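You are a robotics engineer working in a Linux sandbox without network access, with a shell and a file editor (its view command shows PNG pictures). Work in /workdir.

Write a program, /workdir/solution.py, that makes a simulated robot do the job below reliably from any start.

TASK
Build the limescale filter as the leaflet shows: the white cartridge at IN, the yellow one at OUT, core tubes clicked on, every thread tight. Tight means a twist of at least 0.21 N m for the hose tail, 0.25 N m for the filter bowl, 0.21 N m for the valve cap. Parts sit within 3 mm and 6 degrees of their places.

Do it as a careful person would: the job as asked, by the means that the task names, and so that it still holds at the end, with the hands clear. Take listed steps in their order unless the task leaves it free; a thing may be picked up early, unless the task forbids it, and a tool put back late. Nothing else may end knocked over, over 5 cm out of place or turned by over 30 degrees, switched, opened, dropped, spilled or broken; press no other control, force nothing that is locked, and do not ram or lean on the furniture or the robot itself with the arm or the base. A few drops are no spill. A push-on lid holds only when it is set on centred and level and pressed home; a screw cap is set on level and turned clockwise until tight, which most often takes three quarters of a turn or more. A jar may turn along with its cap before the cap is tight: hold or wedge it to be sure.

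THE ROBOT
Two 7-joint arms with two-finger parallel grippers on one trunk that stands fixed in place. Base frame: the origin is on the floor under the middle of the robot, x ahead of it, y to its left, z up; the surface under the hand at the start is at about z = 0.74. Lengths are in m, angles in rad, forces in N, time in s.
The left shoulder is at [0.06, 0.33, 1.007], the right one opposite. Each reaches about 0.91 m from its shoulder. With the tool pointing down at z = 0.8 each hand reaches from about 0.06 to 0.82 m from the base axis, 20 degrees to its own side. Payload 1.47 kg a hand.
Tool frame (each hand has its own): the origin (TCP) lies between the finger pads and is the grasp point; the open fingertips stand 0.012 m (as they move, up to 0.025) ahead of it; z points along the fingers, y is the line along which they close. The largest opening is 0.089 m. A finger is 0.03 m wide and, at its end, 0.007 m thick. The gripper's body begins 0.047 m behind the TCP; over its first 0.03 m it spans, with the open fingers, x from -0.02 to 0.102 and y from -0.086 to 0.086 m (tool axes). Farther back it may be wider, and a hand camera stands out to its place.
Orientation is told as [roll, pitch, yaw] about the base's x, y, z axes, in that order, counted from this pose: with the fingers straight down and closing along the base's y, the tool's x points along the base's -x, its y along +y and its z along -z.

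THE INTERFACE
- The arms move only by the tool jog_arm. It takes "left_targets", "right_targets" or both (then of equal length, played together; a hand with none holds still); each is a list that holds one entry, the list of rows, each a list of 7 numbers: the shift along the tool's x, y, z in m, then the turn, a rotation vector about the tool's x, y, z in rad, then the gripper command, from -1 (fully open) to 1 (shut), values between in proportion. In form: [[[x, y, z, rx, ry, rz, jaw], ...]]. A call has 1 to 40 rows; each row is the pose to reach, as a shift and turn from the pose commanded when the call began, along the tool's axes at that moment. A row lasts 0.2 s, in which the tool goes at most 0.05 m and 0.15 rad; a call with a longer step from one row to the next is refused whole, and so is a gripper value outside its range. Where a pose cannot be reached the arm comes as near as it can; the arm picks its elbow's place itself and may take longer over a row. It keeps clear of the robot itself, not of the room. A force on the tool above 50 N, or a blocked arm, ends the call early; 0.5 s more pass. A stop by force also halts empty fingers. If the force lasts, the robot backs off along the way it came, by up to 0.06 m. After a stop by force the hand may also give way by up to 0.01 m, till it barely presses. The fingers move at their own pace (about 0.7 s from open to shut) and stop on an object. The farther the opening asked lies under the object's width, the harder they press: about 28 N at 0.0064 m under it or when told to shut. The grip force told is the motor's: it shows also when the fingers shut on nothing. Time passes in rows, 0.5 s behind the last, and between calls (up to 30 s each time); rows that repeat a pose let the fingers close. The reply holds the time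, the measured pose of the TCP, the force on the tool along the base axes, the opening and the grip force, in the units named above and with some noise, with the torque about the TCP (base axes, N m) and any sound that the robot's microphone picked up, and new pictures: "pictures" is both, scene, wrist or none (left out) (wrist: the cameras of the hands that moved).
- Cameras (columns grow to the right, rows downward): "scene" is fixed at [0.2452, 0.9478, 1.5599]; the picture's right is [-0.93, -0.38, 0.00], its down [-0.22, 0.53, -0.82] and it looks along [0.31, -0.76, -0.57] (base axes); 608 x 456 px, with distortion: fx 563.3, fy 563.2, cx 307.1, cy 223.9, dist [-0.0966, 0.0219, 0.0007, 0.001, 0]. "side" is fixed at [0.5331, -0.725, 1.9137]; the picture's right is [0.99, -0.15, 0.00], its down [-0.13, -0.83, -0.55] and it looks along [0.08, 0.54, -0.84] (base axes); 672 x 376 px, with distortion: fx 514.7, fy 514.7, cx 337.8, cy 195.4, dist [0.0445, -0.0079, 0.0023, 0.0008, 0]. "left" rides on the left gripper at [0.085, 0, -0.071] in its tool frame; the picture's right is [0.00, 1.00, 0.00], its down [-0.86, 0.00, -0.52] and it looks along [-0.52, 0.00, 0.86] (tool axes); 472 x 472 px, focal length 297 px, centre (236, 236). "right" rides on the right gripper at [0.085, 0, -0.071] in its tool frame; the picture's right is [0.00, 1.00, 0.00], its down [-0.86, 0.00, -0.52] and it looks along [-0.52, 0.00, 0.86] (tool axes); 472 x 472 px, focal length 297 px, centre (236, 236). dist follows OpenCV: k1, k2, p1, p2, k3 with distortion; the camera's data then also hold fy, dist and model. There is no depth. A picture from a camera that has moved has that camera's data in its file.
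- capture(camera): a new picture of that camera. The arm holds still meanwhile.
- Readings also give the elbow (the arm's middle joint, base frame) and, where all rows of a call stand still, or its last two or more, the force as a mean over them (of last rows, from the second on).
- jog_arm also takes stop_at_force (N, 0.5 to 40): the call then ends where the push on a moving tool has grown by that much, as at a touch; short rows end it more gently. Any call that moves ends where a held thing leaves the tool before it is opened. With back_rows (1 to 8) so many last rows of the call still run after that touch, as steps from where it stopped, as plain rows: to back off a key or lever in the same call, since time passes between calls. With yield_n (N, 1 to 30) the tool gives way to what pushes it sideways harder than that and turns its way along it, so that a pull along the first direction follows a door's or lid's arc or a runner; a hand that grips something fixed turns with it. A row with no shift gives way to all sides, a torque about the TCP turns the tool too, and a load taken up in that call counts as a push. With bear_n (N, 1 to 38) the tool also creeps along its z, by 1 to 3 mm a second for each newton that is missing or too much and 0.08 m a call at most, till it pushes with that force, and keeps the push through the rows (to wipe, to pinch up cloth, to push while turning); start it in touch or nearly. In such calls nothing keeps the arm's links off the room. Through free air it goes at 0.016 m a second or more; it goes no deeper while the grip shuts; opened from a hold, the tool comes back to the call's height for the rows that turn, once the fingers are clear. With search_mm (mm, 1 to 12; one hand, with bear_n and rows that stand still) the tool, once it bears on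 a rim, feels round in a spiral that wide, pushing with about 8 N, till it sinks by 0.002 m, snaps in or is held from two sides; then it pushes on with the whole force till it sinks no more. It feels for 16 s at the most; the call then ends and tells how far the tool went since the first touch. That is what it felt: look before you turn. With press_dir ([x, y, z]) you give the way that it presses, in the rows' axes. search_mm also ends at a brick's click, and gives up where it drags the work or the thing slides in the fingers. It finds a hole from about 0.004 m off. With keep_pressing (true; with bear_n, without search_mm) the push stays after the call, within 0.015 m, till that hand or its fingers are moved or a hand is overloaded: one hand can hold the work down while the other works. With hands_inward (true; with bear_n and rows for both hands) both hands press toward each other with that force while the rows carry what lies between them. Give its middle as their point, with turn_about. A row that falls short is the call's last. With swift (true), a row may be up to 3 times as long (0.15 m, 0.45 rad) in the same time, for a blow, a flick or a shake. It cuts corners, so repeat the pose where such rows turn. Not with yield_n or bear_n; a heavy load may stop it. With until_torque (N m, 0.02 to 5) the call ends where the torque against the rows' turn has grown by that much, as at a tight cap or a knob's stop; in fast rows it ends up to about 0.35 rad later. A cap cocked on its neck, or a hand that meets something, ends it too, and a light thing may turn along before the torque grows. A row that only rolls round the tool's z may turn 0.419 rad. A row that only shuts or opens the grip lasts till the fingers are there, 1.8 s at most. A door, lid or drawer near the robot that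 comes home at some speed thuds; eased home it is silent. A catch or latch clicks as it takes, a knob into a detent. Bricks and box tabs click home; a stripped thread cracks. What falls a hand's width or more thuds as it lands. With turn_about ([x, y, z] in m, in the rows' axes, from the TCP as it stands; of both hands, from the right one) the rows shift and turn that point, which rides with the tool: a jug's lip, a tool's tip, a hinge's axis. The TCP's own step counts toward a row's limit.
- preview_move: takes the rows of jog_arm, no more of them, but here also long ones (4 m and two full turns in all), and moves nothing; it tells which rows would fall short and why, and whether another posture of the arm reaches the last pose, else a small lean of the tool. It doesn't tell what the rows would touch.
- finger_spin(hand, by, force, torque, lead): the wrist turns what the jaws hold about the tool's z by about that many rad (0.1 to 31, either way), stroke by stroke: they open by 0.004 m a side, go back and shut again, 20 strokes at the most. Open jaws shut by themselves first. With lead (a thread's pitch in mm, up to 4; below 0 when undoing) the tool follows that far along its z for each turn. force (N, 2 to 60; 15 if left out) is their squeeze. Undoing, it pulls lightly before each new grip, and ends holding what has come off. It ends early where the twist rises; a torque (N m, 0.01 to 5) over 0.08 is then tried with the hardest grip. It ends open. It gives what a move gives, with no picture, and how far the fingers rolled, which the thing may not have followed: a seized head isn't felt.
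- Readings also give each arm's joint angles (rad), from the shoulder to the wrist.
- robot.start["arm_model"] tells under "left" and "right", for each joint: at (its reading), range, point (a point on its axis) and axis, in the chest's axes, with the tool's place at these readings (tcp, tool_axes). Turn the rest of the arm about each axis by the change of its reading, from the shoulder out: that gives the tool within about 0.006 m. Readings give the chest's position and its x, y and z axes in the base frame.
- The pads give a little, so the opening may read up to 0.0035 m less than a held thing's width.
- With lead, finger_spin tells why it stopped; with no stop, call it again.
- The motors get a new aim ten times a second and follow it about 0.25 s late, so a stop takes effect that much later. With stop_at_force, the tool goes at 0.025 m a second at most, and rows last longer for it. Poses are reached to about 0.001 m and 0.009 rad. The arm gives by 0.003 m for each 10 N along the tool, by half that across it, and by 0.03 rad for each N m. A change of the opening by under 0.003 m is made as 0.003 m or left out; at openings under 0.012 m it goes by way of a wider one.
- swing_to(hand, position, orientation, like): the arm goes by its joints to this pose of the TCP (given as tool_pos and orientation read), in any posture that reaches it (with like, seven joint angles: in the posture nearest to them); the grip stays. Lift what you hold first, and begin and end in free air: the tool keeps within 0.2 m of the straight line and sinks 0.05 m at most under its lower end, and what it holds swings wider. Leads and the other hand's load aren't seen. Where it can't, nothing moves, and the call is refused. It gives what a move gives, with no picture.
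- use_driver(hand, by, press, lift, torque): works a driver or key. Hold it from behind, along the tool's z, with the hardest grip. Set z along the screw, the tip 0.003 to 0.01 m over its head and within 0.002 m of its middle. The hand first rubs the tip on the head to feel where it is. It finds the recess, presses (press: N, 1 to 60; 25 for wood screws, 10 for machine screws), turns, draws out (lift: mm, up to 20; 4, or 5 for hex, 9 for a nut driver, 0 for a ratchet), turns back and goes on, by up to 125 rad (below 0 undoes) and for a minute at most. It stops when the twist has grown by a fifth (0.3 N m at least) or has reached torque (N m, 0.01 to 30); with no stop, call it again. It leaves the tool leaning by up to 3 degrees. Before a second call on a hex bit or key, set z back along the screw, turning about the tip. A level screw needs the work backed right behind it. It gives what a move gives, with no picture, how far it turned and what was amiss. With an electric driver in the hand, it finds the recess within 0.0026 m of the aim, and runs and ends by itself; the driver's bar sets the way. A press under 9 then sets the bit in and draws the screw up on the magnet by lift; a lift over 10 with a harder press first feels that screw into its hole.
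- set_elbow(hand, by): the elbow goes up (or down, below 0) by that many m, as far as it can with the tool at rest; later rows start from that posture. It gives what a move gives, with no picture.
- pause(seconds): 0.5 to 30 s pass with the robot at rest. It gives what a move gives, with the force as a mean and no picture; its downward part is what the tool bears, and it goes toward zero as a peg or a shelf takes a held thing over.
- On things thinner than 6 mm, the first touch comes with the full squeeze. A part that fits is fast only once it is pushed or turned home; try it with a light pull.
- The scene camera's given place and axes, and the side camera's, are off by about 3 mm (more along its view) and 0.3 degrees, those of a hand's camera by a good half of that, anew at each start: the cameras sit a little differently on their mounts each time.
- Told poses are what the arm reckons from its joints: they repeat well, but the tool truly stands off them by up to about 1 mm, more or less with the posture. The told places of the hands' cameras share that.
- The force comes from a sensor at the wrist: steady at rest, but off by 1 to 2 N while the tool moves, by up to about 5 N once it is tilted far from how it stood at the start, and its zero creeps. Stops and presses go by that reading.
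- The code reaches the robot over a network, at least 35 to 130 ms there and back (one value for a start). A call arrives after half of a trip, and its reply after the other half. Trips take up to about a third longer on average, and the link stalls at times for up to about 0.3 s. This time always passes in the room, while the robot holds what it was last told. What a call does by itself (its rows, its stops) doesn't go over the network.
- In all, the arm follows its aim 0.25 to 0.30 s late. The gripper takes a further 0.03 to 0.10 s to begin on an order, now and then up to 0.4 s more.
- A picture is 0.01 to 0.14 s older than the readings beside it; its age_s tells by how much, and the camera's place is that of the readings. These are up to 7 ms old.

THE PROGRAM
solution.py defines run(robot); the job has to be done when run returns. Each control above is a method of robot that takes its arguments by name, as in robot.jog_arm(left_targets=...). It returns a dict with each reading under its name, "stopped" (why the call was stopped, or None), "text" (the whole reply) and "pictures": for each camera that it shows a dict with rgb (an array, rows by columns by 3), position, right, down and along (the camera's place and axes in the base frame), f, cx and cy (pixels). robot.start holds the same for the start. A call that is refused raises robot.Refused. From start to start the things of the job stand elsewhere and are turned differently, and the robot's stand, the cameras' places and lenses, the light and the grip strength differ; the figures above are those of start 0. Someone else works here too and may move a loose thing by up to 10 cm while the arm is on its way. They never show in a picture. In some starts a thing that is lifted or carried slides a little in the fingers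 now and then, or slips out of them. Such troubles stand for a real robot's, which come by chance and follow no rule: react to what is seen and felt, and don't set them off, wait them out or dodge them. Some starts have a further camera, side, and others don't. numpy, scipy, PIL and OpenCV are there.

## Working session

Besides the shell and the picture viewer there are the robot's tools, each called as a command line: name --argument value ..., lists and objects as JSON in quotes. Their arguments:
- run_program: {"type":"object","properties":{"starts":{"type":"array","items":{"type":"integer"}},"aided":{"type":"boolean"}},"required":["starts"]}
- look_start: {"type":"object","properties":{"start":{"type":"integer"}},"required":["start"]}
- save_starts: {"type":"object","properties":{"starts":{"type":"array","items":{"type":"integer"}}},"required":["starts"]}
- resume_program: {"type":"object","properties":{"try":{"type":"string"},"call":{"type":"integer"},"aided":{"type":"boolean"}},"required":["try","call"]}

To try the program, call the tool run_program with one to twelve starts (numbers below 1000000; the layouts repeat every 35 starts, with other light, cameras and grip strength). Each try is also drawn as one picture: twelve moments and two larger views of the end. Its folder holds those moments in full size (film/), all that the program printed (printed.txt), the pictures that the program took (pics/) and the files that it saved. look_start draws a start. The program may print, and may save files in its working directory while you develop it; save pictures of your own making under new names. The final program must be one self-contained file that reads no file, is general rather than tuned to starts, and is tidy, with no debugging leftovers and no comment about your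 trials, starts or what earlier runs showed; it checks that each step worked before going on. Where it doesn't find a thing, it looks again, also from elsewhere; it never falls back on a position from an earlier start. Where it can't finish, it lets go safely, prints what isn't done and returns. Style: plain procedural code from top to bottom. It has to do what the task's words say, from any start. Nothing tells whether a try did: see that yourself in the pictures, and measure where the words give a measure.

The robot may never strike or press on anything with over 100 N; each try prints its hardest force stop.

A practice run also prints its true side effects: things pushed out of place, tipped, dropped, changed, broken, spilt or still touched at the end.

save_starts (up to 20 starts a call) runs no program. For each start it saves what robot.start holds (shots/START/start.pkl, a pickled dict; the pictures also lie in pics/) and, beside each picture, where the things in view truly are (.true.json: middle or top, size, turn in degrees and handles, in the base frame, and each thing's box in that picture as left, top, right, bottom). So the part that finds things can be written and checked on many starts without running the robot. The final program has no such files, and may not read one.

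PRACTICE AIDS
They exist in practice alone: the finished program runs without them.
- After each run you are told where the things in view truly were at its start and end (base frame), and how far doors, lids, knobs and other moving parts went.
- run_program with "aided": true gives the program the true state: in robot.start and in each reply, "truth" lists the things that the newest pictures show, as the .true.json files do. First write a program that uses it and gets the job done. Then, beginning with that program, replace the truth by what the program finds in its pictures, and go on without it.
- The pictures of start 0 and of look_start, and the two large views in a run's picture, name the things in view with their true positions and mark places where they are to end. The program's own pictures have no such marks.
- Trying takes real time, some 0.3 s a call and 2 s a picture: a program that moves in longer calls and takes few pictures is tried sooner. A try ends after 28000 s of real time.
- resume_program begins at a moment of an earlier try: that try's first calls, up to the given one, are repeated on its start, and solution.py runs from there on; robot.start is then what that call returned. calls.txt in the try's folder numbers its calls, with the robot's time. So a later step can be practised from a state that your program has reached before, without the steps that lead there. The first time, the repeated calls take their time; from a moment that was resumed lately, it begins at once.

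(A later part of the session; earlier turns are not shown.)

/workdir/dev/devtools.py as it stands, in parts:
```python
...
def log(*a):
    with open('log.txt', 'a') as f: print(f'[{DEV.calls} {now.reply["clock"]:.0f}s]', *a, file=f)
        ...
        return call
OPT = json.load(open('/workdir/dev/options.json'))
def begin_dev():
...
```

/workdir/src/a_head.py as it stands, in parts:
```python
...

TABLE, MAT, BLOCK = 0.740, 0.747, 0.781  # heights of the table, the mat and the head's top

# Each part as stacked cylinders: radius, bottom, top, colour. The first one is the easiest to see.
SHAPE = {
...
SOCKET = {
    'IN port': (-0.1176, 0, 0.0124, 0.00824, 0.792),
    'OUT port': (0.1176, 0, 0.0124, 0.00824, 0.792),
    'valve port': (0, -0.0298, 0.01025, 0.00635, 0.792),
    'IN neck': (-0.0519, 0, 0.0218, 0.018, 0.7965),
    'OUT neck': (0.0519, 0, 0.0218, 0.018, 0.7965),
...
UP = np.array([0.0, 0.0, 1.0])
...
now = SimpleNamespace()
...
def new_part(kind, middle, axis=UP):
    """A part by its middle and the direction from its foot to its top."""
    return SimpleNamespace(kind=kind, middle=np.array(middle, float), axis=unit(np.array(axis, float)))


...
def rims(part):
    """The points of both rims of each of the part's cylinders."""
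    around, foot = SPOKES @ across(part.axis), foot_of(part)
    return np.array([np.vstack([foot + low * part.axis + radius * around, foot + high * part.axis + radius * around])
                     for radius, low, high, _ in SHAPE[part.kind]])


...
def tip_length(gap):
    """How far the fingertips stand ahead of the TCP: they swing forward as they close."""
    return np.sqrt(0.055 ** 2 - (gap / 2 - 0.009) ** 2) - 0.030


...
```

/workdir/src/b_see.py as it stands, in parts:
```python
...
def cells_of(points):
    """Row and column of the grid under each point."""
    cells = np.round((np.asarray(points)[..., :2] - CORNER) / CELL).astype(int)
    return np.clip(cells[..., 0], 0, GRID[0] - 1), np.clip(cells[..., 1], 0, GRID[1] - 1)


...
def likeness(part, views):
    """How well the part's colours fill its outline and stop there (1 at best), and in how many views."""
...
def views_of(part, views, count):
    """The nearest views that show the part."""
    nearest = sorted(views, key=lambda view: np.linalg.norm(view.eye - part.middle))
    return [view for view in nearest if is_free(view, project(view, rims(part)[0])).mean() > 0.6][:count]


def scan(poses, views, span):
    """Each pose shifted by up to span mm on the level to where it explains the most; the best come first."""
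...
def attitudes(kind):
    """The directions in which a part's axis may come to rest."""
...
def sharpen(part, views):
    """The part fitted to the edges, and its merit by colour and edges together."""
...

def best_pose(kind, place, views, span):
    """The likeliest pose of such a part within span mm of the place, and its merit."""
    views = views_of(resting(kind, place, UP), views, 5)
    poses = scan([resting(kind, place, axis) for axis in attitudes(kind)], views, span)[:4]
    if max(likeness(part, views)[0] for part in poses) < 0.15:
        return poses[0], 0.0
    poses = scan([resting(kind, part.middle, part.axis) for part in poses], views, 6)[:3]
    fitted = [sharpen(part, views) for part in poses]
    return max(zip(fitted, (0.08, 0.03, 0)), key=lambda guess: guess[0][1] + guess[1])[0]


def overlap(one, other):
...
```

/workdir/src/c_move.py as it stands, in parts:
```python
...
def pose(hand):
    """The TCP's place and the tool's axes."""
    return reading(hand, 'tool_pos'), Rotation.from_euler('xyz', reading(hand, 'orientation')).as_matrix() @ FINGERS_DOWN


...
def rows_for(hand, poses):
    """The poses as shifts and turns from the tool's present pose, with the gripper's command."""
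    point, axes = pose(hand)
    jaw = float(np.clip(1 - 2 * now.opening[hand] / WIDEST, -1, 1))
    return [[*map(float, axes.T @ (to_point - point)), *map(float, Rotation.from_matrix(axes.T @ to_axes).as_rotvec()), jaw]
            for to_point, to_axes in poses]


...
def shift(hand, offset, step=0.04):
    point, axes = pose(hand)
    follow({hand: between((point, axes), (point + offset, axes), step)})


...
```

```bash
cd /workdir; cat > dev/ed.py <<'E'
import os; os.chdir('/workdir')
A,B,C,D,E,F=['src/'+f for f in ('a_head.py','b_see.py','c_move.py','d_plan.py','e_look.py','f_job.py')]
def sub(f,a,b):
    s=open(f).read(); assert s.count(a)==1,(f,s.count(a),a); open(f,'w').write(s.replace(a,b))
def put(f,name,text):
    """replace the top-level function `name`"""
    import re
    s=open(f).read(); m=re.search(r'^def '+name+r'\(.*?(?=\n\n\n|\Z)',s,re.S|re.M); assert m,name
    tail='\n' if m.end()==len(s) else ''
    open(f,'w').write(s[:m.start()]+text.strip('\n')+tail+s[m.end():])
E
cd dev; python3 - <<'E'
from ed import *
put(B,'resting','''
def resting(kind, place, axis, lift=0):
    """A part that rests at this place in this attitude, so far above the floor."""
    part = new_part(kind, [place[0], place[1], 0], axis)
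    points = rims(part).reshape(-1, 3)
    part.middle[2] = (now.floor[cells_of(points)] - points[:, 2]).max() + lift
    return part
''')
put(B,'best_pose','''
def best_pose(kind, place, views, span):
    """The likeliest pose of such a part within span mm of the place, and its merit."""
    views, guesses = views_of(resting(kind, place, UP), views, 5), [((resting(kind, place, UP), 0.0), 0)]
    for lift in (0, STICKS) if kind == 'gasket' else (0,):
        poses = scan([resting(kind, place, axis, lift) for axis in attitudes(kind)], views, span)[:4]
        if max(likeness(part, views)[0] for part in poses) > 0.15:
            poses = scan([resting(kind, part.middle, part.axis, lift) for part in poses], views, 6)[:3]
            guesses += [(sharpen(part, views), bonus) for part, bonus in zip(poses, (0.08, 0.03, 0))]
    return max(guesses, key=lambda guess: guess[0][1] + guess[1])[0]
''')
sub(A,"# heights of the table, the mat and the head's top\n","# heights of the table, the mat and the head's top\nSTICKS = 0.008  # the gaskets lie ready on sticks of this height\n")
sub(F,'''    point, axes = pose(hand)
    now.opening[hand] = 2 * SOCKET[socket][2] + 0.0034
    tips = tip_length(now.opening[hand])
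    shift(hand, (0.822 + tips - point[2]) * UP)
''','''    opening = 2 * SOCKET[socket][2] + 0.0034
    tips = tip_length(opening)
    shift(hand, (0.822 + tips - pose(hand)[0][2]) * UP)
    now.opening[hand] = opening
''')
E
cd ..; sh dev/build.sh
```

```text
1745 solution.py
```

run_program --starts '[142,144]'

```text
start 142: the program ran to its end; ended at 567 s after 326 calls; force stops 0; side effects: scale tail0 is still touched; picture: runs/018_start142/film.png
truly, at the start (base frame, m): filter head middle [0.651, -0.018, 0.772], turned -90.0 degrees; mesh strainer middle [0.519, 0.079, 0.758], turned 77.0 degrees; bowl gasket middle [0.64, 0.282, 0.757], turned -90.0 degrees; string cartridge middle [0.633, -0.25, 0.779], turned 141.0 degrees; centring ring middle [0.558, 0.254, 0.753], turned 170.0 degrees; mesh strainer middle [0.407, 0.017, 0.751], turned 126.0 degrees; bowl gasket middle [0.64, -0.318, 0.757], turned -90.0 degrees; crystal cartridge middle [0.63, 0.192, 0.779], turned -90.0 degrees; centring ring middle [0.502, -0.306, 0.753], turned 153.0 degrees; bypass valve middle [0.427, -0.025, 0.752], turned -127.0 degrees; hose tail middle [0.54, 0.122, 0.771], turned -90.0 degrees; core tube middle [0.555, 0.197, 0.784], turned -90.0 degrees; filter bowl middle [0.715, 0.217, 0.786], turned -90.0 degrees; hose tail middle [0.491, -0.24, 0.763], turned -145.0 degrees; core tube middle [0.555, -0.233, 0.784], turned -90.0 degrees; filter bowl middle [0.778, -0.284, 0.771], turned 45.0 degrees
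truly, at the end (base frame, m): filter head middle [0.652, -0.018, 0.772], turned -90.0 degrees; mesh strainer middle [0.657, 0.099, 0.792], turned 50.0 degrees; bowl gasket middle [0.641, 0.282, 0.757], turned -90.0 degrees; string cartridge middle [0.634, -0.25, 0.779], turned 141.0 degrees; centring ring middle [0.559, 0.254, 0.753], turned 170.0 degrees; mesh strainer middle [0.655, -0.136, 0.792], turned 73.0 degrees; bowl gasket middle [0.64, -0.318, 0.757], turned -90.0 degrees; crystal cartridge middle [0.631, 0.192, 0.779], turned -90.0 degrees; centring ring middle [0.503, -0.306, 0.753], turned 153.0 degrees; bypass valve middle [0.626, -0.018, 0.793], turned -136.0 degrees; hose tail middle [0.657, 0.1, 0.806], turned -85.0 degrees; core tube middle [0.556, 0.197, 0.784], turned -90.0 degrees; filter bowl middle [0.716, 0.217, 0.786], turned -90.0 degrees; hose tail middle [0.495, -0.245, 0.763], turned -57.0 degrees; core tube middle [0.556, -0.233, 0.784], turned -90.0 degrees; filter bowl middle [0.443, -0.47, 0.779], turned 80.0 degrees

start 144: the program ran to its end; ended at 683 s after 422 calls; force stops 0; side effects: scale tail0 is still touched; picture: runs/018_start144/film.png
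truly, at the start (base frame, m): filter head middle [0.701, 0.032, 0.772], turned -90.0 degrees; mesh strainer middle [0.496, 0.102, 0.751], turned -73.0 degrees; bowl gasket middle [0.69, 0.332, 0.757], turned -90.0 degrees; string cartridge middle [0.657, -0.183, 0.779], turned -124.0 degrees; centring ring middle [0.526, 0.3, 0.751], turned 143.0 degrees; mesh strainer middle [0.428, 0.053, 0.751], turned 41.0 degrees; bowl gasket middle [0.69, -0.268, 0.757], turned -90.0 degrees; crystal cartridge middle [0.703, 0.267, 0.779], turned 71.0 degrees; centring ring middle [0.546, -0.294, 0.753], turned 81.0 degrees; bypass valve middle [0.521, -0.056, 0.746], turned -87.0 degrees; hose tail middle [0.591, 0.108, 0.763], turned 14.0 degrees; core tube middle [0.605, 0.247, 0.784], turned -90.0 degrees; filter bowl middle [0.765, 0.267, 0.786], turned -90.0 degrees; hose tail middle [0.529, -0.102, 0.755], turned -100.0 degrees; core tube middle [0.605, -0.183, 0.784], turned -90.0 degrees; filter bowl middle [0.796, -0.217, 0.773], turned -99.0 degrees
truly, at the end (base frame, m): filter head middle [0.679, 0.023, 0.772], turned -87.0 degrees; mesh strainer middle [0.677, 0.141, 0.792], turned -65.0 degrees; bowl gasket middle [0.69, 0.332, 0.757], turned -90.0 degrees; string cartridge middle [0.657, -0.183, 0.779], turned -124.0 degrees; centring ring middle [0.523, 0.3, 0.75], turned 142.0 degrees; mesh strainer middle [0.689, -0.095, 0.792], turned 64.0 degrees; bowl gasket middle [0.69, -0.268, 0.757], turned -90.0 degrees; crystal cartridge middle [0.703, 0.267, 0.779], turned 71.0 degrees; centring ring middle [0.546, -0.294, 0.753], turned 81.0 degrees; bypass valve middle [0.653, 0.022, 0.793], turned -174.0 degrees; hose tail middle [0.677, 0.141, 0.807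], turned -75.0 degrees; core tube middle [0.605, 0.247, 0.784], turned -90.0 degrees; filter bowl middle [0.765, 0.267, 0.786], turned -90.0 degrees; hose tail middle [0.435, -0.129, 0.764], turned 128.0 degrees; core tube middle [0.605, -0.183, 0.784], turned -90.0 degrees; filter bowl middle [0.425, 0.2, 0.779], turned 79.0 degrees
Trouble: the part slipped out of the fingers.
```

```bash
cd /workdir; cut -c1-330 runs/018_start142/log.txt
```

```text
[0 0s] ===== survey
[19 23s] mount left [ 0.6551 -0.0193  4.7108] 0.75 [-1.2  1.   0.5  0.5  0.2 -1.6]
[26 39s] mount right [ 0.6537 -0.0171  4.7151] 0.83 [-1.9 -1.   0.3  0.6  0.2 -1.4]
[26 39s] found whi(632.4,-248.9,778.7 m1.28) tub(554.0,-231.8,784.1 m1.26) tub(555.1,195.5,784.4 m1.10) rin(558.4,252.4,752.9 m1.08) cap(544.4,-88.5,759.5 m1.06) bow(778.0,-283.1,769.7 t98 y45 m1.05) rin(501.2,-305.1,752.4 m1.04) val(425.9,-24.1,752.0 m1.00) tai(538.4,122.3,771.4 m0.99) gas(639.4,-317.0,756.8 m1.11) str(406.2,17
[26 39s] ===== stand_bowls_up
[27 39s] grip bow(778.0,-283.1,769.7 t98 y45 m1.05) right merit 2.25 [ 775.7 -285.4  780.5] [-2.36  0.17 -0.18] [ 0.5  0.  11.3] [0.92 0.   0.38]
[29 56s]    again bow(778.0,-283.1,769.7 t98 y45 m1.05) -> bow(776.5,-283.5,768.8 t99 y46) 1.22
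[33 64s]    closed 0.0519 [ 0.1 -0.6 -0.8]
[34 64s]    held [ 0.7 -0.8 11.1] [ 0.2 -0.8 -1. ] [ 0.926 -0.008  0.378] 0.66
[36 66s] put [ 441.1 -471.3  777.5] [ 1.18 -0.36  0.15]
[39 75s]    touched True [-0.   0.7 -0.7]
[43 78s]    again bow(440.0,-475.3,766.8 t90 y-112) -> bow(432.5,-472.7,766.7 t87 y-113) 1.09
[44 78s] grip bow(432.5,-472.7,766.7 t87 y-113) right merit 4.92 [ 430.4 -477.8  778.3] [ 1.17  0.44 -0.18] [ 0.5  0.  12.8] [ 0.87  0.   -0.5 ]
[46 81s]    again bow(432.5,-472.7,766.7 t87 y-113) -> bow(435.4,-467.0,766.7 t87 y-111) 0.96
[47 81s] grip bow(435.4,-467.0,766.7 t87 y-111) right merit 4.93 [ 433.4 -471.9  778.4] [ 1.2   0.43 -0.17] [ 0.5  0.  12.8] [ 0.87  0.   -0.5 ]
[49 83s]    again bow(435.4,-467.0,766.7 t87 y-111) -> bow(435.4,-467.1,766.6 t88 y-112) 0.98
[52 90s]    closed 0.0513 [ 0.5 -0.3 -0.7]
[53 90s]    held [ 1.5 -0.2 12.3] [ 1.5 -0.2 -1.2] [ 0.874  0.002 -0.485] 0.58
[55 91s] put [ 444.1 -465.6  786.8] [ 1.18 -0.92  0.38]
[57 98s]    touched True [ 0.2  0.3 -4.6]
[61 101s]    again bow(441.5,-473.1,779.5) -> bow(442.5,-468.8,779.5) 0.87
[61 101s] ===== bring_head_near
[61 101s] ===== fit valve valve port
[64 109s] grip val(425.9,-24.1,752.0 m1.00) left merit 3.00 [425.9 -24.1 778.9] [2.3 0.  0. ] [ 0.   0.  26.9] [-0. -0. -1.]
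[66 113s]    again val(425.9,-24.1,752.0 m1.00) -> val(427.4,-26.2,752.0) 1.06
[69 119s]    closed 0.0116 [ 0.2 -0.6  0.2]
[70 119s]    held [-1.3  0.2 26.7] [-0.9  0.2 -0. ] [ 0.007 -0.002 -1.   ] 0.21
[74 123s]    slide [-0.  -0.2  1.2] [ 0.033 -0.002 -0.999] [0.77 0.67 0.45 0.35 0.6 ]
[74 123s]    head 0.67 [ 1.1 -2.3  0. ] [ 0. -0.  0.] yaw 4.7136
[81 131s]    lower gate 0.792 [-0.8  0.3 -3.1] [-0.1  0.4 -0.1] True [0.4 0.  0.6] [ 0.03  0.01 -0.01]
[85 134s]    head 0.73 [-0.1 -0.2  0. ] [ 0.1 -0.   0. ] yaw 4.7143
[85 134s]    seated valve [-0.1 -0.2 -0.7] 0.53 [0.55 0.99]
[85 134s] ===== fit strainer IN port
[86 134s] grip str(518.6,78.4,758.6 m0.79) left merit 2.60 [518.6  78.4 786.1] [-2.5 -0.  -0. ] [ 0.   0.  27.5] [-0. -0. -1.]
[88 138s]    again str(518.6,78.4,758.6 m0.79) -> str(519.8,78.2,758.6) 1.0
[93 145s]    closed 0.0159 [ 0.4 -0.4 -0.1]
[94 145s]    held [-0.1  0.3 27.6] [ 0.3  0.3 -0. ] [-0.002 -0.    -1.   ] 0.3
[98 148s]    slide [0.  0.3 0.3] [-0.006  0.    -1.   ] [0.44 0.35 0.08 0.05 0.16]
[98 148s]    head 0.64 [0.9 0.9 0. ] [-0.1 -0.   0. ] yaw 4.7119
[101 152s]    lower gate 0.792 [-0.  -0.  -4.1] [-0.5 -0.   0.3] True [0.5 0.3 0.6] [0.07 0.04 0.  ]
[105 154s]    head 0.71 [0.5 0.  0. ] [ 0.1 -0.   0. ] yaw 4.7084
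[105 154s]    seated strainer [-0.1 -0.5 -0.8] 0.52 [0.39 0.99]
[105 154s] ===== fit strainer OUT port
[107 159s] grip str(406.2,17.3,751.6 m0.91) right merit 3.00 [406.2  17.3 779.1] [-2.03 -0.    0.  ] [ 0.   0.  27.5] [-0. -0. -1.]
[109 163s]    again str(406.2,17.3,751.6 m0.91) -> str(406.7,17.8,751.6) 1.14
[113 169s]    closed 0.0159 [ 0.  -0.3 -0.4]
[114 169s]    held [-0.  -0.5 27.9] [-0.  -0.5  0. ] [ 0.     0.002 -1.   ] 0.49
[118 172s]    slide [-0.  -0.4 -0.9] [ 0.026  0.002 -1.   ] [0.69 0.3  0.21 0.27 0.27]
[118 172s]    head 0.63 [-1.2  1.2  0. ] [ 0.  -0.2  0. ] yaw 4.7130
[123 178s]    lower gate 0.792 [-0.1  0.2 -4.1] [-0.6 -0.1 -0.3] True [1.3 0.2 1. ] [ 0.04 -0.07 -0.01]
[127 181s]    head 0.59 [0.6 0.6 0. ] [-0.2 -0.5  0. ] yaw 4.7206
[127 181s]    seated strainer [-0.2  0.2  0.4] 0.79 [0.43 0.99]
[127 181s] ===== fit cap valve port
[128 181s] grip cap(544.4,-88.5,759.5 m1.06) right merit 3.00 [544.4 -88.5 778.8] [-1.3  0.   0. ] [ 0.   0.  19.3] [-0. -0. -1.]
[130 185s]    again cap(544.4,-88.5,759.5 m1.06) -> cap(543.2,-87.3,759.6) 1.33
[134 192s]    closed 0.0273 [ 0.5 -0.2 -0.5]
[135 192s]    held [-1.4  0.1 19.7] [-0.9  0.1 -0. ] [-0.     0.005 -1.   ] 0.68
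[139 195s]    slide [-0.  -0.4  0.1] [-0.018  0.005 -1.   ] [1.18 0.98 0.88 0.78 0.74]
[139 195s]    head 0.69 [1.1 0.4 0. ] [-0.  -0.1  0. ] yaw 4.7128
[146 202s]    lower gate 0.805 [-0.3  0.5 -3.6] [0.  0.6 0.7] True [-0.1 -0.3  0.5] [ 0.01 -0.03 -0.01]
[152 273s]    spin fingers rolled: 11.816 | strokes: 9 z [-7.000e-01 -8.000e-01  8.173e+02] 0.0412 2.972
[182 303s]    tighten zero -0.015 0.08:0.00 0.16:0.00 0.24:0.01 0.32:0.01 0.40:0.00 0.48:0.02 0.56:0.00 0.64:0.00 0.72:0.01 0.80:0.00 0.88:0.01 0.96:0.01 1.04:0.01 [-1.3 -2.6  9.1] z 813.3
[185 341s]    spin fingers rolled: 5.742 | strokes: 4 | stopped: the twist at the wrist rose to the torque asked for z [3.000e-01 3.000e-01 8.117e+02] 0.0423 1.307
[206 362s]    tighten zero -0.015 0.08:0.12 0.16:0.24 0.18:0.21 0.21:0.24 0.23:0.26 0.26:0.24 0.29:0.27 0.31:0.24 0.34:0.30 [ 0.1 -0.2  7.3] z 812.8
[210 365s]    head 0.61 [0.2 1.2 0. ] [-0.2  0.   0. ] yaw 4.7141
[210 365s]    seated cap [-0.2 -0.1 -0.4] 0.69 [0.66 1.  ]
[210 365s] ===== fit tail IN port
[212 370s] grip tai(538.4,122.3,771.4 m0.99) left merit 3.00 [538.4 122.3 778.5] [ 1.74 -0.   -0.  ] [0.  0.  7.1] [-0. -0. -1.]
[214 373s]    again tai(538.4,122.3,771.4 m0.99) -> tai(540.2,120.4,771.4) 1.11
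[218 381s]    closed 0.0316 [-0.2  0.4 -0.1]
[219 381s]    held [0.7 0.2 7.2] [0.5 0.2 0. ] [-0.001  0.    -1.   ] 0.47
[223 384s]    slide [ 0.1  0.4 -0.2] [ 0.001  0.001 -1.   ] [0.75 0.46 0.36 0.36 0.34]
[223 384s]    head 0.73 [ 1.7 -2.2  0. ] [ 0.  -0.1  0. ] yaw 4.7062
[230 391s]    lower gate 0.804 [ 0.7 -0.3 -3.7] [-0.1 -0.5 -5.3] True [ 0.6 -0.3  0.4] [0.01 0.03 0.  ]
[232 392s]    head 0.69 [-1.  -0.3  0. ] [-0.1 -0.1  0. ] yaw 4.7250
[239 399s]    lower gate 0.804 [-0.9  0.5 -4. ] [ 0.3  0.1 -5.3] True [ 0.5 -0.1  0.7] [ 0.03  0.01 -0.01]
[241 400s]    head 0.68 [-0.4  0.2  0. ] [-0. -0.  0.] yaw 4.7270
[248 407s]    lower gate 0.804 [ 0.8  0.4 -3.5] [-0.1  0.1 -5.3] True [0.4 0.  0.6] [0.02 0.04 0.  ]
[249 407s]    NOTE the left tool went since the first touch: [0.0012, 0.0005, -0.0058] | stopped in row 2 (left hand): it sank and bears again, or is held from two sides; the commanded pose is now the measured one
[249 410s]    search the left tool went since the first touch: [0.0012, 0.0005, -0.0058] | stopped in row 2 (left hand): it sank and bears again, or is held from two sides; the commanded pose is now the measured one [-2.   0.6  0.4]
[257 481s]    spin fingers rolled: 18.326 | strokes: 7 z [  1.5   1.  814. ] 0.0476 -2.676
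[307 530s]    tighten zero 0.000 0.08:0.03 0.16:0.04 0.24:0.04 0.32:0.04 0.40:0.04 0.48:0.04 0.56:0.07 0.64:0.16 0.67:0.14 0.69:0.20 0.72:0.19 0.74:0.18 0.77:0.20 0.79:0.19 0.82:0.21 0.84:0.19 0.87:0.14 0.89:0.17 0.92:0.18 0.94:0.16 0.97:0.14 0.99:0.12 1.07:0.04 [-0.6  2.1  5.2] z 809.9
[310 552s]    spin fingers rolled: 0.017 | strokes: 2 | stopped: the twist at the wrist rose to the torque asked for z [1.000e-01 7.000e-01 8.097e+02] 0.0473 0.738
[326 566s] STOPPED by dev limit
[326 566s] END real 1502
```

```bash
cd /workdir; cut -c1-400 runs/018_start144/log.txt | grep -v '^\[[0-9 ]*s\]    \(slide\|seated\)'
```

```text
[0 0s] ===== survey
[19 24s] mount left [0.7039 0.0328 4.7122] 0.83 [-0.3  0.5 -1.2  1.4  1.   0.4]
[26 40s] mount right [0.7061 0.0328 4.7124] 0.8 [-0.3 -0.9  0.1  1.9 -2.3 -2.4]
[26 40s] found rin(524.8,300.6,750.7 t12 y-170 m1.23) tub(606.2,-181.6,784.0 m1.18) whi(657.9,-181.9,778.6 m1.14) rin(548.0,-293.2,751.4 m1.14) tub(603.8,247.4,784.2 m1.13) cap(566.2,-16.1,759.4 m1.11) val(522.8,-54.4,746.2 t77 y11 m0.98) tai(531.2,-99.6,754.6 t90 y-6 m0.98) str(496.1,102.6,751.5 m0.97) bow(795.3,-216.0,771.7 t94 y-24 m0.95) gas(690.8,-266.7,756.8 m0.95) str(428.0,53.5,751.4 m0.92
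[26 40s] ===== stand_bowls_up
[27 40s] grip bow(795.3,-216.0,771.7 t94 y-24 m0.95) right merit 2.22 [ 791.7 -214.4  782.3] [ 2.73 -0.13 -0.29] [ 0.5  0.  11.3] [0.92 0.   0.38]
[29 59s]    again bow(795.3,-216.0,771.7 t94 y-24 m0.95) -> bow(796.4,-215.9,772.0 t92 y-23) 1.14
[33 67s]    closed 0.0508 [ 0.8 -0.5 -0.7]
[34 67s]    held [-0.3 -1.  11.7] [ 0.1 -1.  -0.4] [0.941 0.001 0.339] 0.55
[36 69s] put [420.7 197.9 778.6] [ 2.36 -0.24 -0.24]
[38 76s]    touched True [ 1.8  1.  -1.6]
[42 79s]    again bow(425.8,196.9,765.9 t90 y-45) -> bow(425.8,198.1,765.9 t90 y-46) 0.95
[45 85s] grip bow(425.8,198.1,765.9 t90 y-46) left merit 4.91 [429.9 193.9 777.2] [2.34 0.37 0.36] [ 0.5  0.  12.8] [ 0.87  0.   -0.5 ]
[47 88s]    again bow(425.8,198.1,765.9 t90 y-46) -> bow(420.9,199.3,767.4 t88 y-47) 0.64
[48 88s] grip bow(420.9,199.3,767.4 t88 y-47) left merit 4.92 [424.7 195.3 779. ] [2.33 0.35 0.33] [ 0.5  0.  12.8] [ 0.87  0.   -0.5 ]
[50 90s]    again bow(420.9,199.3,767.4 t88 y-47) -> bow(421.1,199.0,767.4 t86 y-47) 0.67
[53 98s]    closed 0.0512 [-0.1  0.6  0.2]
[54 98s]    held [ 0.6 -0.7 12.2] [ 0.  -0.7 -0.4] [ 0.853 -0.    -0.522] 0.77
[56 99s] put [427.5 206.2 785.4] [ 1.18 -0.94  0.39]
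[58 106s]    touched True [ 0.8  0.5 -1.7]
[62 109s]    again bow(424.8,196.7,779.5) -> bow(424.3,203.2,779.5) 0.92
[62 109s] ===== bring_head_near
[65 113s]    head 0.79 [-1.8  0.   0. ] [-0.  -0.1  0. ] yaw 4.7118
[69 121s] pulled [-27. -15.   0.] [-24.5  -9.6   0.3] None [4.8 4.3 0.2]
[72 123s]    head 0.8 [-0.7  0.4  0. ] [-0. -0.  0.] yaw 4.7663
[72 123s] ===== fit valve valve port
[74 129s] grip tai(531.2,-99.6,754.6 t90 y-6 m0.98) right merit 2.50 [527.3 -99.2 776. ] [3.04 0.03 0.27] [ 9.5  0.  19.6] [ 0.97  0.   -0.26]
[76 134s]    again tai(531.2,-99.6,754.6 t90 y-6 m0.98) -> tai(529.9,-100.4,755.3 t91 y-8) 0.75
[79 140s]    closed 0.0312 [-0.1  0.8  0.3]
[80 140s]    held [10.2 -0.3 19.5] [ 0.6 -0.3  0.2] [ 0.969  0.004 -0.248] 0.23
[82 141s] put [ 431.3 -119.8  768.9] [ 1.96 -0.96 -0.4 ]
[84 148s]    touched True [ 0.1  0.2 -0. ]
[88 151s]    again tai(437.4,-133.5,764.5) -> tai(435.8,-128.8,764.5) 0.49
[91 158s] grip val(522.8,-54.4,746.2 t103 y-169 m0.98) left merit 0.38 [521.4 -54.6 769.4] [-2.95  0.04 -0.23] [-4.   0.  22.9] [-1.  0. -0.]
[93 164s]    again val(522.8,-54.4,746.2 t103 y-169 m0.98) -> val(520.5,-54.8,746.7 t107 y-176) 1.19
[96 169s]    closed 0.012 [ 0.2  0.1 -0.7]
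[97 169s]    held [-4.2 -0.2 23.3] [-0.  -0.2 -0.3] [-0.999 -0.01   0.041] 0.24
[99 170s] put [420.3 -47.5 769.1] [ 0.79  0.03 -0.03]
[102 179s]    touched True [-0.1 -0.1  3.5]
[106 182s]    again val(424.1,-44.2,749.5 t90 y44) -> val(421.9,-47.3,749.5 t103 y44) 1.32
[107 182s] grip val(421.9,-47.3,749.5 t77 y-136) left merit 4.54 [414.3 -54.7 770.2] [ 0.77  0.21 -0.21] [-4.   0.  22.9] [ 0.87  0.   -0.5 ]
[109 184s]    again val(421.9,-47.3,749.5 t77 y-136) -> val(420.5,-48.8,749.5 t79 y-136) 1.28
[112 189s]    closed 0.0115 [0.4 0.5 0.1]
[113 189s]    held [-3.9  0.3 22.9] [0.5 0.3 0.1] [ 0.901  0.002 -0.433] 0.34
[115 190s] put [420.9 -31.5 767.1] [ 0.79 -0.74  0.74]
[117 196s]    touched True [ 1.  -0.2  6.2]
[121 199s]    again val(409.7,-43.5,752.0) -> val(408.9,-43.6,752.0) 1.12
[122 199s] grip val(408.9,-43.6,752.0) left merit 3.00 [408.9 -43.6 778.9] [ 0.64 -0.    0.  ] [ 0.   0.  26.9] [-0. -0. -1.]
[124 204s]    again val(408.9,-43.6,752.0) -> val(407.9,-43.9,752.0) 1.05
[127 210s]    closed 0.012 [0.6 0.3 0.2]
[128 210s]    held [-0.   1.1 26.7] [0.6 1.1 0. ] [ 0.003 -0.    -1.   ] 0.39
[132 214s]    head 0.79 [0.2 0.1 0. ] [-0.   0.1  0. ] yaw 4.7640
[135 217s]    lower gate 0.792 [ 0.1  0.  -3.7] [ -0.    0.1 -11.9] True [ 0.7 -0.1  0.9] [0.01 0.09 0.  ]
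[137 217s]    head 0.73 [-0.5 -0.3  0. ] [0.1 0.  0. ] yaw 4.7638
[144 224s]    lower gate 0.792 [ 0.3 -1.2 -2.9] [  0.    0.1 -11.9] True [0.4 0.2 0.9] [-0.02  0.07  0.  ]
[146 225s]    head 0.7 [0.1 0.1 0. ] [ 0.1 -0.   0. ] yaw 4.7639
[151 230s]    lower gate 0.792 [-0.2 -0.2 -3.5] [0.4 0.8 0.3] True [ 0.  -1.4  1. ] [-0.03  0.07  0.01]
[155 234s]    head 0.78 [-0.  -0.1  0. ] [0. 0. 0.] yaw 4.7645
[155 234s] ===== fit strainer IN port
[156 234s] grip str(496.1,102.6,751.5 m0.97) left merit 3.00 [496.1 102.6 779. ] [-3.11 -0.    0.  ] [ 0.   0.  27.5] [-0. -0. -1.]
[158 240s]    again str(496.1,102.6,751.5 m0.97) -> str(495.8,102.9,751.5) 1.04
[161 247s]    closed 0.0156 [ 0.  -0.3 -0.3]
[162 247s]    held [ 0.4  0.1 27.8] [0.4 0.1 0. ] [-0.003 -0.    -1.   ] 0.32
[166 250s]    head 0.77 [0.1 0.7 0. ] [-0.1 -0.1  0. ] yaw 4.7656
[169 254s]    lower gate 0.792 [-0.2  0.2 -3.2] [0.3 0.5 0.1] True [ 1.1 -0.3  1.1] [-0.04  0.04  0.01]
[173 258s]    head 0.82 [-0.2  0.1  0. ] [-0.1 -0.   0. ] yaw 4.7665
[173 258s] ===== fit strainer OUT port
[175 263s] grip str(428.0,53.5,751.4 m0.92) right merit 3.00 [428.   53.5 778.9] [-1.32 -0.   -0.  ] [ 0.   0.  27.5] [-0. -0. -1.]
[177 267s]    again str(428.0,53.5,751.4 m0.92) -> str(428.7,54.3,751.4) 1.21
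[180 272s]    closed 0.0161 [0.4 0.1 0.1]
[181 272s]    held [-0.1  0.7 27.4] [0.2 0.7 0. ] [-0.002 -0.    -1.   ] 0.29
[184 274s]    NOTE stopped in row 9 (right hand): the held thing left the tool; the commanded pose is now the measured one
[184 276s] TROUBLE the part slipped out of the fingers
[191 287s] found str(568.6,-54.0,755.0 t96 y-18 m0.99) missing []
[191 287s] ===== fit strainer OUT port
[193 292s] grip str(568.6,-54.0,755.0 t96 y-18 m0.99) left merit 0.04 [584.8 -59.2 773.9] [ 2.83 -0.01 -0.02] [-17.5   0.   18.5] [0.99 0.   0.13]
[195 297s]    again str(568.6,-54.0,755.0 t96 y-18 m0.99) -> str(566.4,-55.0,754.9 t89 y-17) 0.9
[199 304s]    closed 0.0161 [ 0.4 -0.3 -0.6]
[200 304s]    held [-17.8   0.2  20. ] [0.1 0.2 0.9] [ 1.    -0.001  0.005] 0.5
[202 305s] put [411.6 -40.6 768.1] [ 0.79 -0.    0.  ]
[204 313s]    touched True [ 0.2 -0.1 -0.8]
[208 316s]    again str(424.2,-28.0,747.3 t90 y-135) -> str(421.2,-27.4,747.2 t88 y-135) 1.22
[209 316s] grip str(421.2,-27.4,747.2 t88 y-135) left merit 3.36 [415.8 -32.8 769. ] [ 0.79  0.16 -0.16] [-2.5  0.  23. ] [ 0.97  0.   -0.26]
[211 318s]    again str(421.2,-27.4,747.2 t88 y-135) -> str(421.1,-27.2,747.2 t88 y-135) 1.22
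[214 323s]    closed 0.0156 [-0.3 -0.8 -0.2]
[215 323s]    held [-2.5  0.9 23. ] [-0.4  0.9 -0.2] [ 0.966  0.002 -0.259] 0.34
[217 324s] put [437.7 -15.6 767.2] [ 0.79 -0.73  0.73]
[219 330s]    touched True [ 0.1 -0.4  0.2]
[223 333s]    again str(426.4,-26.2,751.5) -> str(429.8,-24.2,751.5) 1.23
[225 338s] grip str(429.8,-24.2,751.5) right merit 3.00 [429.8 -24.2 779. ] [-1.33 -0.   -0.  ] [ 0.   0.  27.5] [-0. -0. -1.]
[227 342s]    again str(429.8,-24.2,751.5) -> str(431.7,-23.7,751.5) 1.18
[230 348s]    closed 0.0161 [ 0.1  0.  -0. ]
[231 348s]    held [-0.1  0.8 27.5] [0.  0.8 0. ] [ 0. -0. -1.] 0.33
[235 352s]    head 0.75 [ 2.2 -0.9  0. ] [ 0. -0.  0.] yaw 4.7670
[238 355s]    lower gate 0.792 [-0.1  0.2 -3.1] [  0.2   0.1 -11. ] True [-0.4  0.2  0.8] [0.04 0.02 0.01]
[240 356s]    head 0.72 [0.2 0.1 0. ] [-0.  0.  0.] yaw 4.7677
[247 362s]    lower gate 0.792 [ 0.5 -0.  -4.3] [  1.   -0.5 -10.7] True [-0.5  0.7  0.2] [0.01 0.01 0.01]
[249 363s]    head 0.72 [-0.2 -0.2  0. ] [-0.  0.  0.] yaw 4.7671
[256 370s]    lower gate 0.792 [ 0.4  0.9 -2.9] [ 0.  -0.   0.5] True [-0.2 -0.6  0.7] [0.08 0.02 0.  ]
[260 373s]    head 0.76 [0.1 0.1 0. ] [0.1 0.1 0. ] yaw 4.7728
[260 373s] ===== fit cap valve port
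[262 378s] grip cap(566.2,-16.1,759.4 m1.11) left merit 3.00 [566.2 -16.1 778.7] [-2.35  0.   -0.  ] [ 0.   0.  19.3] [-0. -0. -1.]
[265 385s]    again cap(566.2,-16.1,759.4 m1.11) -> cap(564.3,-16.3,759.4) 1.25
[269 392s]    closed 0.0281 [0.3 0.1 0. ]
[270 392s]    held [-1.  -0.4 19.3] [-0.7 -0.4  0. ] [-0.003  0.007 -1.   ] 0.61
[274 395s]    head 0.78 [-1.6  0.3  0. ] [-0.  0.  0.] yaw 4.7672
[281 403s]    lower gate 0.805 [ 0.8 -0.1 -3.9] [-0.  -0.4 -5. ] True [0.5 0.  1.2] [-0.01  0.09  0.01]
[283 404s]    head 0.76 [ 0.  -0.1  0. ] [-0. -0.  0.] yaw 4.7686
[290 411s]    lower gate 0.805 [-0.4  1.2 -3.1] [ 0.  -0.2  0.6] True [1.  0.2 1.2] [-0.06  0.12  0.03]
[301 491s]    spin fingers rolled: 18.483 | strokes: 8 | stopped: the twist at the wrist rose to the torque asked for z [ 4.00e-01 -6.00e-01  8.14e+02] 0.0424 -1.599
[336 526s]    tighten zero 0.010 0.08:0.21 0.11:0.21 0.13:0.21 0.15:0.20 0.18:0.21 0.20:0.21 0.23:0.20 0.26:0.15 0.28:0.17 0.31:0.12 0.33:0.12 0.41:0.15 0.44:0.23 0.46:0.27 0.49:0.22 0.51:0.31 [-1.   0.4  7.2] z 811.4
[340 529s]    head 0.78 [-0.   0.3  0. ] [0.1 0.  0. ] yaw 4.7637
[340 529s] ===== fit tail IN port
[341 529s]    preview left hand would fall short: row 11, 12, 13 (row 11: joint 3, 7 at its end (1 is at the shoulder); short by 0.004 m and 1.344 rad; another posture of the arm reaches the last pose)
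[342 529s] grip tai(591.0,108.9,762.6 t90 y106 m0.82) left merit 2.37 [588.3 118.4 778.2] [ 1.84 -0.75 -0.21] [-4.   0.  18.1] [-0.71  0.   -0.71]
[344 532s]    again tai(591.0,108.9,762.6 t90 y106 m0.82) -> tai(589.8,108.7,762.5 t87 y104) 1.1
[347 538s]    closed 0.0312 [-0.4 -0.5 -0.1]
[348 538s]    held [-3.7  0.9 17.9] [-0.1  0.9 -0.2] [-0.705 -0.005 -0.709] 0.52
[350 540s] put [426.9 -34.4 776.7] [ 0.39  0.27 -0.66]
[352 546s]    touched True [0.6 0.1 1.1]
[356 550s]    again tai(438.9,-28.4,764.5) -> tai(436.9,-28.7,764.6) 1.12
[357 550s] grip tai(436.9,-28.7,764.6) left merit 3.00 [436.9 -28.7 771.7] [ 1.33 -0.    0.  ] [0.  0.  7.1] [-0. -0. -1.]
[359 553s]    again tai(436.9,-28.7,764.6) -> tai(436.8,-29.1,764.6) 1.15
[362 560s]    closed 0.0316 [-0.1  0.1  0.4]
[363 560s]    held [0.2 0.9 6.7] [0.2 0.9 0. ] [ 0.002  0.001 -1.   ] 0.49
[367 564s]    head 0.71 [0.  0.4 0. ] [0.1 0.  0. ] yaw 4.7568
[374 573s]    lower gate 0.804 [-0.2  0.7 -3.2] [-0.3  0.2 -5.3] True [1.1 0.3 0.5] [-0.01  0.14  0.02]
[376 574s]    head 0.7 [ 0.1 -0.2  0. ] [0. 0. 0.] yaw 4.7532
[381 579s]    lower gate 0.804 [-0.2 -0.1 -3.6] [-0.7  0.3 -5.4] True [1.2 0.4 0.7] [-0.04  0.18  0.02]
[383 580s]    head 0.76 [0.3 0.1 0. ] [-0.  0.  0.] yaw 4.7522
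[390 588s]    lower gate 0.804 [-0.6 -0.2 -4.2] [0.2 0.2 0.2] True [0.6 0.4 0.7] [-0.04  0.12  0.03]
[396 655s]    spin fingers rolled: 16.581 | strokes: 6 z [ 7.000e-01 -3.000e-01  8.135e+02] 0.0475 -2.965
[422 682s] STOPPED by dev limit
[422 682s] END real 1503
```

View /workdir/runs/018_start142/ov/0232_5.jpg

```text
The path /workdir/runs/018_start142/ov/0232_5.jpg does not exist. Please provide a valid path.
```

```bash
cd /workdir; ls runs/018_start142/ov; ls -l --time-style=full-iso runs/018_start142/lk | awk '{print $7,$9}' | tr '\n' ' '; grep capture runs/018_start142/calls.txt | awk '{print $1,$2}' | tr '\n' ';'
```

```text
0029_1.jpg
0043_2.jpg
0046_3.jpg
0049_4.jpg
0061_5.jpg
0066_6.jpg
0074_7.jpg
0085_8.jpg
0085_9.jpg
0088_0.jpg
0098_1.jpg
0105_2.jpg
0105_3.jpg
0109_4.jpg
0118_5.jpg
0127_6.jpg
0127_7.jpg
0130_8.jpg
0139_9.jpg
0210_0.jpg
0210_1.jpg
0214_2.jpg
0223_3.jpg
0232_4.jpg
0241_5.jpg
  11:58:37.414873736 0002.pkl 11:58:38.630302575 0003.pkl 11:58:43.186584154 0005.pkl 11:58:44.607261755 0006.pkl 11:58:48.831403368 0008.pkl 11:58:50.483804271 0009.pkl 11:58:54.994518713 0011.pkl 11:58:56.298808649 0012.pkl 11:59:06.005189586 0015.pkl 11:59:11.767236487 0017.pkl 11:59:18.460540077 0019.pkl 11:59:33.844640937 0022.pkl 11:59:40.065352893 0024.pkl 11:59:45.647978657 0026.pkl 12:00:12.886459561 0029.pkl 12:00:24.951991538 0034.pkl 12:00:48.015621502 0043.pkl 12:00:52.658923332 0046.pkl 12:00:57.898394919 0049.pkl 12:01:07.013170234 0053.pkl 12:01:27.637515882 0061.pkl 12:01:44.298490369 0066.pkl 12:01:52.006285371 0070.pkl 12:02:03.159644222 0074.pkl 12:02:28.333769890 0085.pkl 12:02:34.797461988 0088.pkl 12:02:47.814259143 0094.pkl 12:02:52.624669742 0098.pkl 12:03:11.881705468 0105.pkl 12:03:23.646298479 0109.pkl 12:03:33.445751615 0114.pkl 12:03:40.487880635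 0118.pkl 12:04:02.356212518 0127.pkl 12:04:08.313469190 0130.pkl 12:04:18.882077643 0135.pkl 12:04:26.536880693 0139.pkl 12:12:44.630181315 0210.pkl 12:12:57.490630935 0214.pkl 12:13:12.305373785 0219.pkl 12:13:21.890996160 0223.pkl 12:13:44.307377562 0232.pkl 12:14:06.198592589 0241.pkl 2 2.5;3 2.6;5 4.8;6 5.0;8 7.4;9 7.5;11 9.8;12 9.9;15 15.6;17 19.1;19 22.6;22 32.2;24 35.7;26 39.2;29 55.8;34 64.4;43 77.6;46 81.0;49 83.2;53 90.3;61 100.7;66 113.2;70 118.7;74 122.9;85 133.5;88 138.0;94 145.1;98 147.7;105 154.5;109 162.7;114 169.0;118 172.4;127 180.7;130 185.2;135 191.5;139 194.7;210 364.8;214 373.4;219 381.5;223 384.5;232 392.2;241 399.9;
```

```bash
cd /workdir; for r in 008 009 010 011 012; do echo "== $r"; grep -h -i -E 'spin|tight|twist|turn|until|slow' runs/${r}_start2/log.txt | cut -c1-300 | head -24; done
```

```text
== 008
[1] spin t 136.8 l [0.648, 0.0999, 0.8163] [0.032, -0.023, 1.412] F [-0.1, 0.1, 0.0] T [-0.01, -0.01, 0.0] gap 0.0476 0.0 j7 -1.223 fingers rolled: 6.004 | strokes: 3
== 009
== 010
[3] spin t 173.2 l [0.6488, 0.1006, 0.8148] [0.0, 0.007, 0.035] F [-0.2, -0.2, 0.1] T [0.05, -0.02, 0.01] gap 0.0476 0.1 j7 -2.478 fingers rolled: 1.1 | strokes: 3 | stopped: the twist at the wrist rose to the torque asked for
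stopped: the twist at the wrist rose to the torque asked for
[5] spin t 192.7 l [0.6496, 0.0998, 0.8146] [0.004, -0.002, 2.128] F [-0.1, -0.2, 0.0] T [0.04, -0.02, 0.01] gap 0.0472 0.0 j7 -0.56 fingers rolled: 0.0 | strokes: 2 | stopped: the twist at the wrist rose to the torque asked for
[7] spin t 211.6 l [0.6488, 0.1005, 0.8146] [0.004, 0.005, 1.217] F [-0.3, 0.0, 0.2] T [0.01, -0.04, 0.0] gap 0.0472 0.1 j7 -1.396 fingers rolled: 3.002 | strokes: 3
[9] spin t 229.8 l [0.6484, 0.1009, 0.8145] [0.0, 0.0, 0.321] F [0.0, -0.2, 0.2] T [0.04, 0.0, -0.01] gap 0.048 0.0 j7 -2.211 fingers rolled: 3.002 | strokes: 3
== 011
== 012
```

View /workdir/runs/018_start142/ov/0232_4.jpg

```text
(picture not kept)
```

```bash
cd /workdir; for r in 009 010; do echo "== $r"; cat runs/${r}_start2/log.txt | grep -v '] cap' | cut -c1-250 | tail -32; done; tail -32 runs/009_start2/solution.py
```

```text
== 009
[14] roll t 175.2 l [0.6499, 0.1013, 0.8149] [0.002, 0.005, 0.633] F [-0.3, 0.0, -0.2] T [0.02, -0.06, -0.01] gap 0.0316 28.2 j7 -1.934 
[15] roll t 176.6 l [0.6499, 0.1013, 0.8149] [0.002, 0.005, 0.593] F [-0.3, 0.1, 0.2] T [0.05, 0.02, 0.02] gap 0.0316 27.8 j7 -1.97 
[16] roll t 178.1 l [0.65, 0.1012, 0.8149] [0.002, 0.005, 0.553] F [-0.1, -0.3, 0.1] T [0.03, -0.01, 0.02] gap 0.0316 28.5 j7 -2.007 
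[17] roll t 179.5 l [0.65, 0.1012, 0.8149] [0.002, 0.005, 0.51] F [-0.5, -0.1, 0.3] T [0.1, -0.02, -0.03] gap 0.0316 28.3 j7 -2.047 
[18] roll t 180.9 l [0.65, 0.1012, 0.8149] [0.002, 0.005, 0.47] F [-0.3, -0.4, 0.2] T [0.11, -0.06, -0.02] gap 0.0316 27.8 j7 -2.084 
    filter head [0.647, -0.017, 0.772] -89.0 0 [0.747, 0.797] 
    hose tail [0.649, 0.101, 0.806] 35.0 0 [0.782, 0.831] 
    hose tail [0.495, -0.245, 0.763] -57.0 90 [0.742, 0.784] 
[20] roll t 182.5 l [0.65, 0.1011, 0.8149] [0.002, 0.005, 0.429] F [0.1, -0.1, -0.3] T [-0.04, -0.03, 0.04] gap 0.0316 27.7 j7 -2.119 
[21] roll t 184.0 l [0.65, 0.1011, 0.8149] [0.002, 0.005, 0.396] F [0.2, -0.3, -0.3] T [0.06, -0.02, 0.01] gap 0.0316 27.7 j7 -2.15 
[22] roll t 185.4 l [0.6498, 0.101, 0.8151] [0.002, 0.005, 0.354] F [0.3, -0.5, 0.2] T [0.06, 0.04, 0.02] gap 0.0316 28.1 j7 -2.189 
[23] roll t 186.9 l [0.65, 0.1011, 0.815] [0.0, 0.005, 0.314] F [-0.5, 0.0, 0.6] T [0.1, 0.01, 0.07] gap 0.0312 27.3 j7 -2.225 
[24] roll t 188.3 l [0.6501, 0.1011, 0.8151] [0.0, 0.003, 0.273] F [0.3, -0.2, -0.1] T [-0.09, -0.05, 0.05] gap 0.0312 28.0 j7 -2.264 
    filter head [0.647, -0.017, 0.772] -89.0 0 [0.747, 0.797] 
    hose tail [0.649, 0.101, 0.806] 28.0 0 [0.782, 0.831] 
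    hose tail [0.495, -0.245, 0.763] -57.0 90 [0.742, 0.784] 
[26] roll t 189.9 l [0.65, 0.101, 0.815] [0.0, 0.003, 0.236] F [-1.1, 0.7, 1.2] T [0.09, 0.04, 0.11] gap 0.0312 27.9 j7 -2.297 
[27] roll t 191.4 l [0.65, 0.1009, 0.815] [0.0, 0.002, 0.195] F [-1.5, 1.1, 1.4] T [0.02, 0.08, 0.19] gap 0.0312 27.9 j7 -2.33 
[28] roll t 192.8 l [0.6501, 0.1009, 0.815] [0.0, 0.002, 0.159] F [-0.5, 0.8, -0.1] T [-0.33, -0.11, 0.1] gap 0.0312 27.5 j7 -2.365 
[29] roll t 194.2 l [0.6502, 0.1009, 0.815] [0.0, 0.0, 0.115] F [1.6, -1.8, -0.2] T [0.14, -0.12, 0.08] gap 0.0308 27.3 j7 -2.403 
[30] roll t 195.7 l [0.6501, 0.1009, 0.815] [-0.004, 0.005, 0.077] F [-0.8, 0.0, 1.2] T [0.29, 0.04, 0.31] gap 0.0308 28.3 j7 -2.443 
    filter head [0.647, -0.017, 0.772] -89.0 0 [0.747, 0.797] 
    hose tail [0.649, 0.101, 0.806] 20.0 0 [0.782, 0.831] 
    hose tail [0.495, -0.245, 0.763] -57.0 90 [0.742, 0.784] 
[32] roll t 197.3 l [0.6501, 0.1008, 0.815] [-0.002, 0.005, 0.039] F [-0.6, 0.4, 0.2] T [-0.09, -0.08, 0.42] gap 0.0312 27.9 j7 -2.478 
[33] roll t 198.7 l [0.6497, 0.1008, 0.815] [-0.002, 0.003, 0.0] F [2.6, -1.6, -0.3] T [-0.1, -0.02, 0.38] gap 0.0312 27.2 j7 -2.513 
[34] roll t 200.2 l [0.6498, 0.1008, 0.815] [-0.002, 0.003, -0.04] F [0.2, -1.0, 0.2] T [-0.11, 0.08, 0.38] gap 0.0312 28.1 j7 -2.55 
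[35] roll t 201.6 l [0.6501, 0.1008, 0.815] [-0.004, 0.003, -0.077] F [0.3, -2.7, 0.2] T [0.11, -0.09, 0.25] gap 0.0316 27.7 j7 -2.585 
[36] roll t 203.1 l [0.6498, 0.1007, 0.815] [-0.003, 0.003, -0.117] F [-1.0, -0.8, 0.1] T [0.11, -0.07, 0.29] gap 0.0316 27.8 j7 -2.62 
    filter head [0.647, -0.017, 0.772] -89.0 0 [0.747, 0.797] 
    hose tail [0.649, 0.101, 0.806] 16.0 0 [0.782, 0.831] 
    hose tail [0.495, -0.245, 0.763] -57.0 90 [0.742, 0.784] 
== 010
left_mean force: [-0.06, -0.17, -0.07]
left_torque: [0.05, -0.02, 0.01]
left_finger_gap: 0.0476
left_gripper_force: 0.1
left_joint angles: [-0.038, 0.801, 0.565, 1.445, -0.461, 1.035, -2.478]
left_elbow: [0.3019, 0.3111, 1.1789]
right_tool_pos: [0.351, -0.4496, 1.0]
right_orientation: [0.002, 0.002, -0.798]
right_contact_force: [0.6, 0.3, 0.3]
right_mean force: [0.57, 0.24, 0.31]
right_torque: [-0.06, 0.07, -0.01]
right_finger_gap: 0.0888
right_gripper_force: 0.0
right_joint angles: [0.778, -0.956, -0.834, 2.403, -0.649, 1.513, -2.087]
right_elbow: [-0.0689, -0.511, 1.2049]
chest position: [0.0, 0.0001, 1.007]
chest axes: [[1.0, 0.0, 0.0], [0.0, 1.0, 0.0], [0.0, 0.0, 1.0]]
fingers rolled: 1.1
strokes: 3
stopped: the twist at the wrist rose to the torque asked for
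[5] spin t 192.7 l [0.6496, 0.0998, 0.8146] [0.004, -0.002, 2.128] F [-0.1, -0.2, 0.0] T [0.04, -0.02, 0.01] gap 0.0472 0.0 j7 -0.56 fingers rolled: 0.0 | strokes: 2 | stopped: the twist at the wrist rose to the torque asked for
    filter head [0.647, -0.017, 0.772] -89.0 0 [0.747, 0.797] 
    hose tail [0.649, 0.101, 0.806] 17.0 0 [0.782, 0.831] 
    hose tail [0.495, -0.245, 0.763] -57.0 90 [0.742, 0.784] 
[7] spin t 211.6 l [0.6488, 0.1005, 0.8146] [0.004, 0.005, 1.217] F [-0.3, 0.0, 0.2] T [0.01, -0.04, 0.0] gap 0.0472 0.1 j7 -1.396 fingers rolled: 3.002 | strokes: 3
    filter head [0.647, -0.017, 0.772] -89.0 0 [0.747, 0.797] 
    hose tail [0.649, 0.101, 0.806] 15.0 0 [0.782, 0.831] 
    hose tail [0.495, -0.245, 0.763] -57.0 90 [0.742, 0.784] 
[9] spin t 229.8 l [0.6484, 0.1009, 0.8145] [0.0, 0.0, 0.321] F [0.0, -0.2, 0.2] T [0.04, 0.0, -0.01] gap 0.048 0.0 j7 -2.211 fingers rolled: 3.002 | strokes: 3
    filter head [0.647, -0.017, 0.772] -89.0 0 [0.747, 0.797] 
    hose tail [0.649, 0.101, 0.806] 14.0 0 [0.782, 0.831] 
    hose tail [0.495, -0.245, 0.763] -57.0 90 [0.742, 0.784] 
import sys; sys.path.insert(0,'/workdir/dev')
from e1 import run
```

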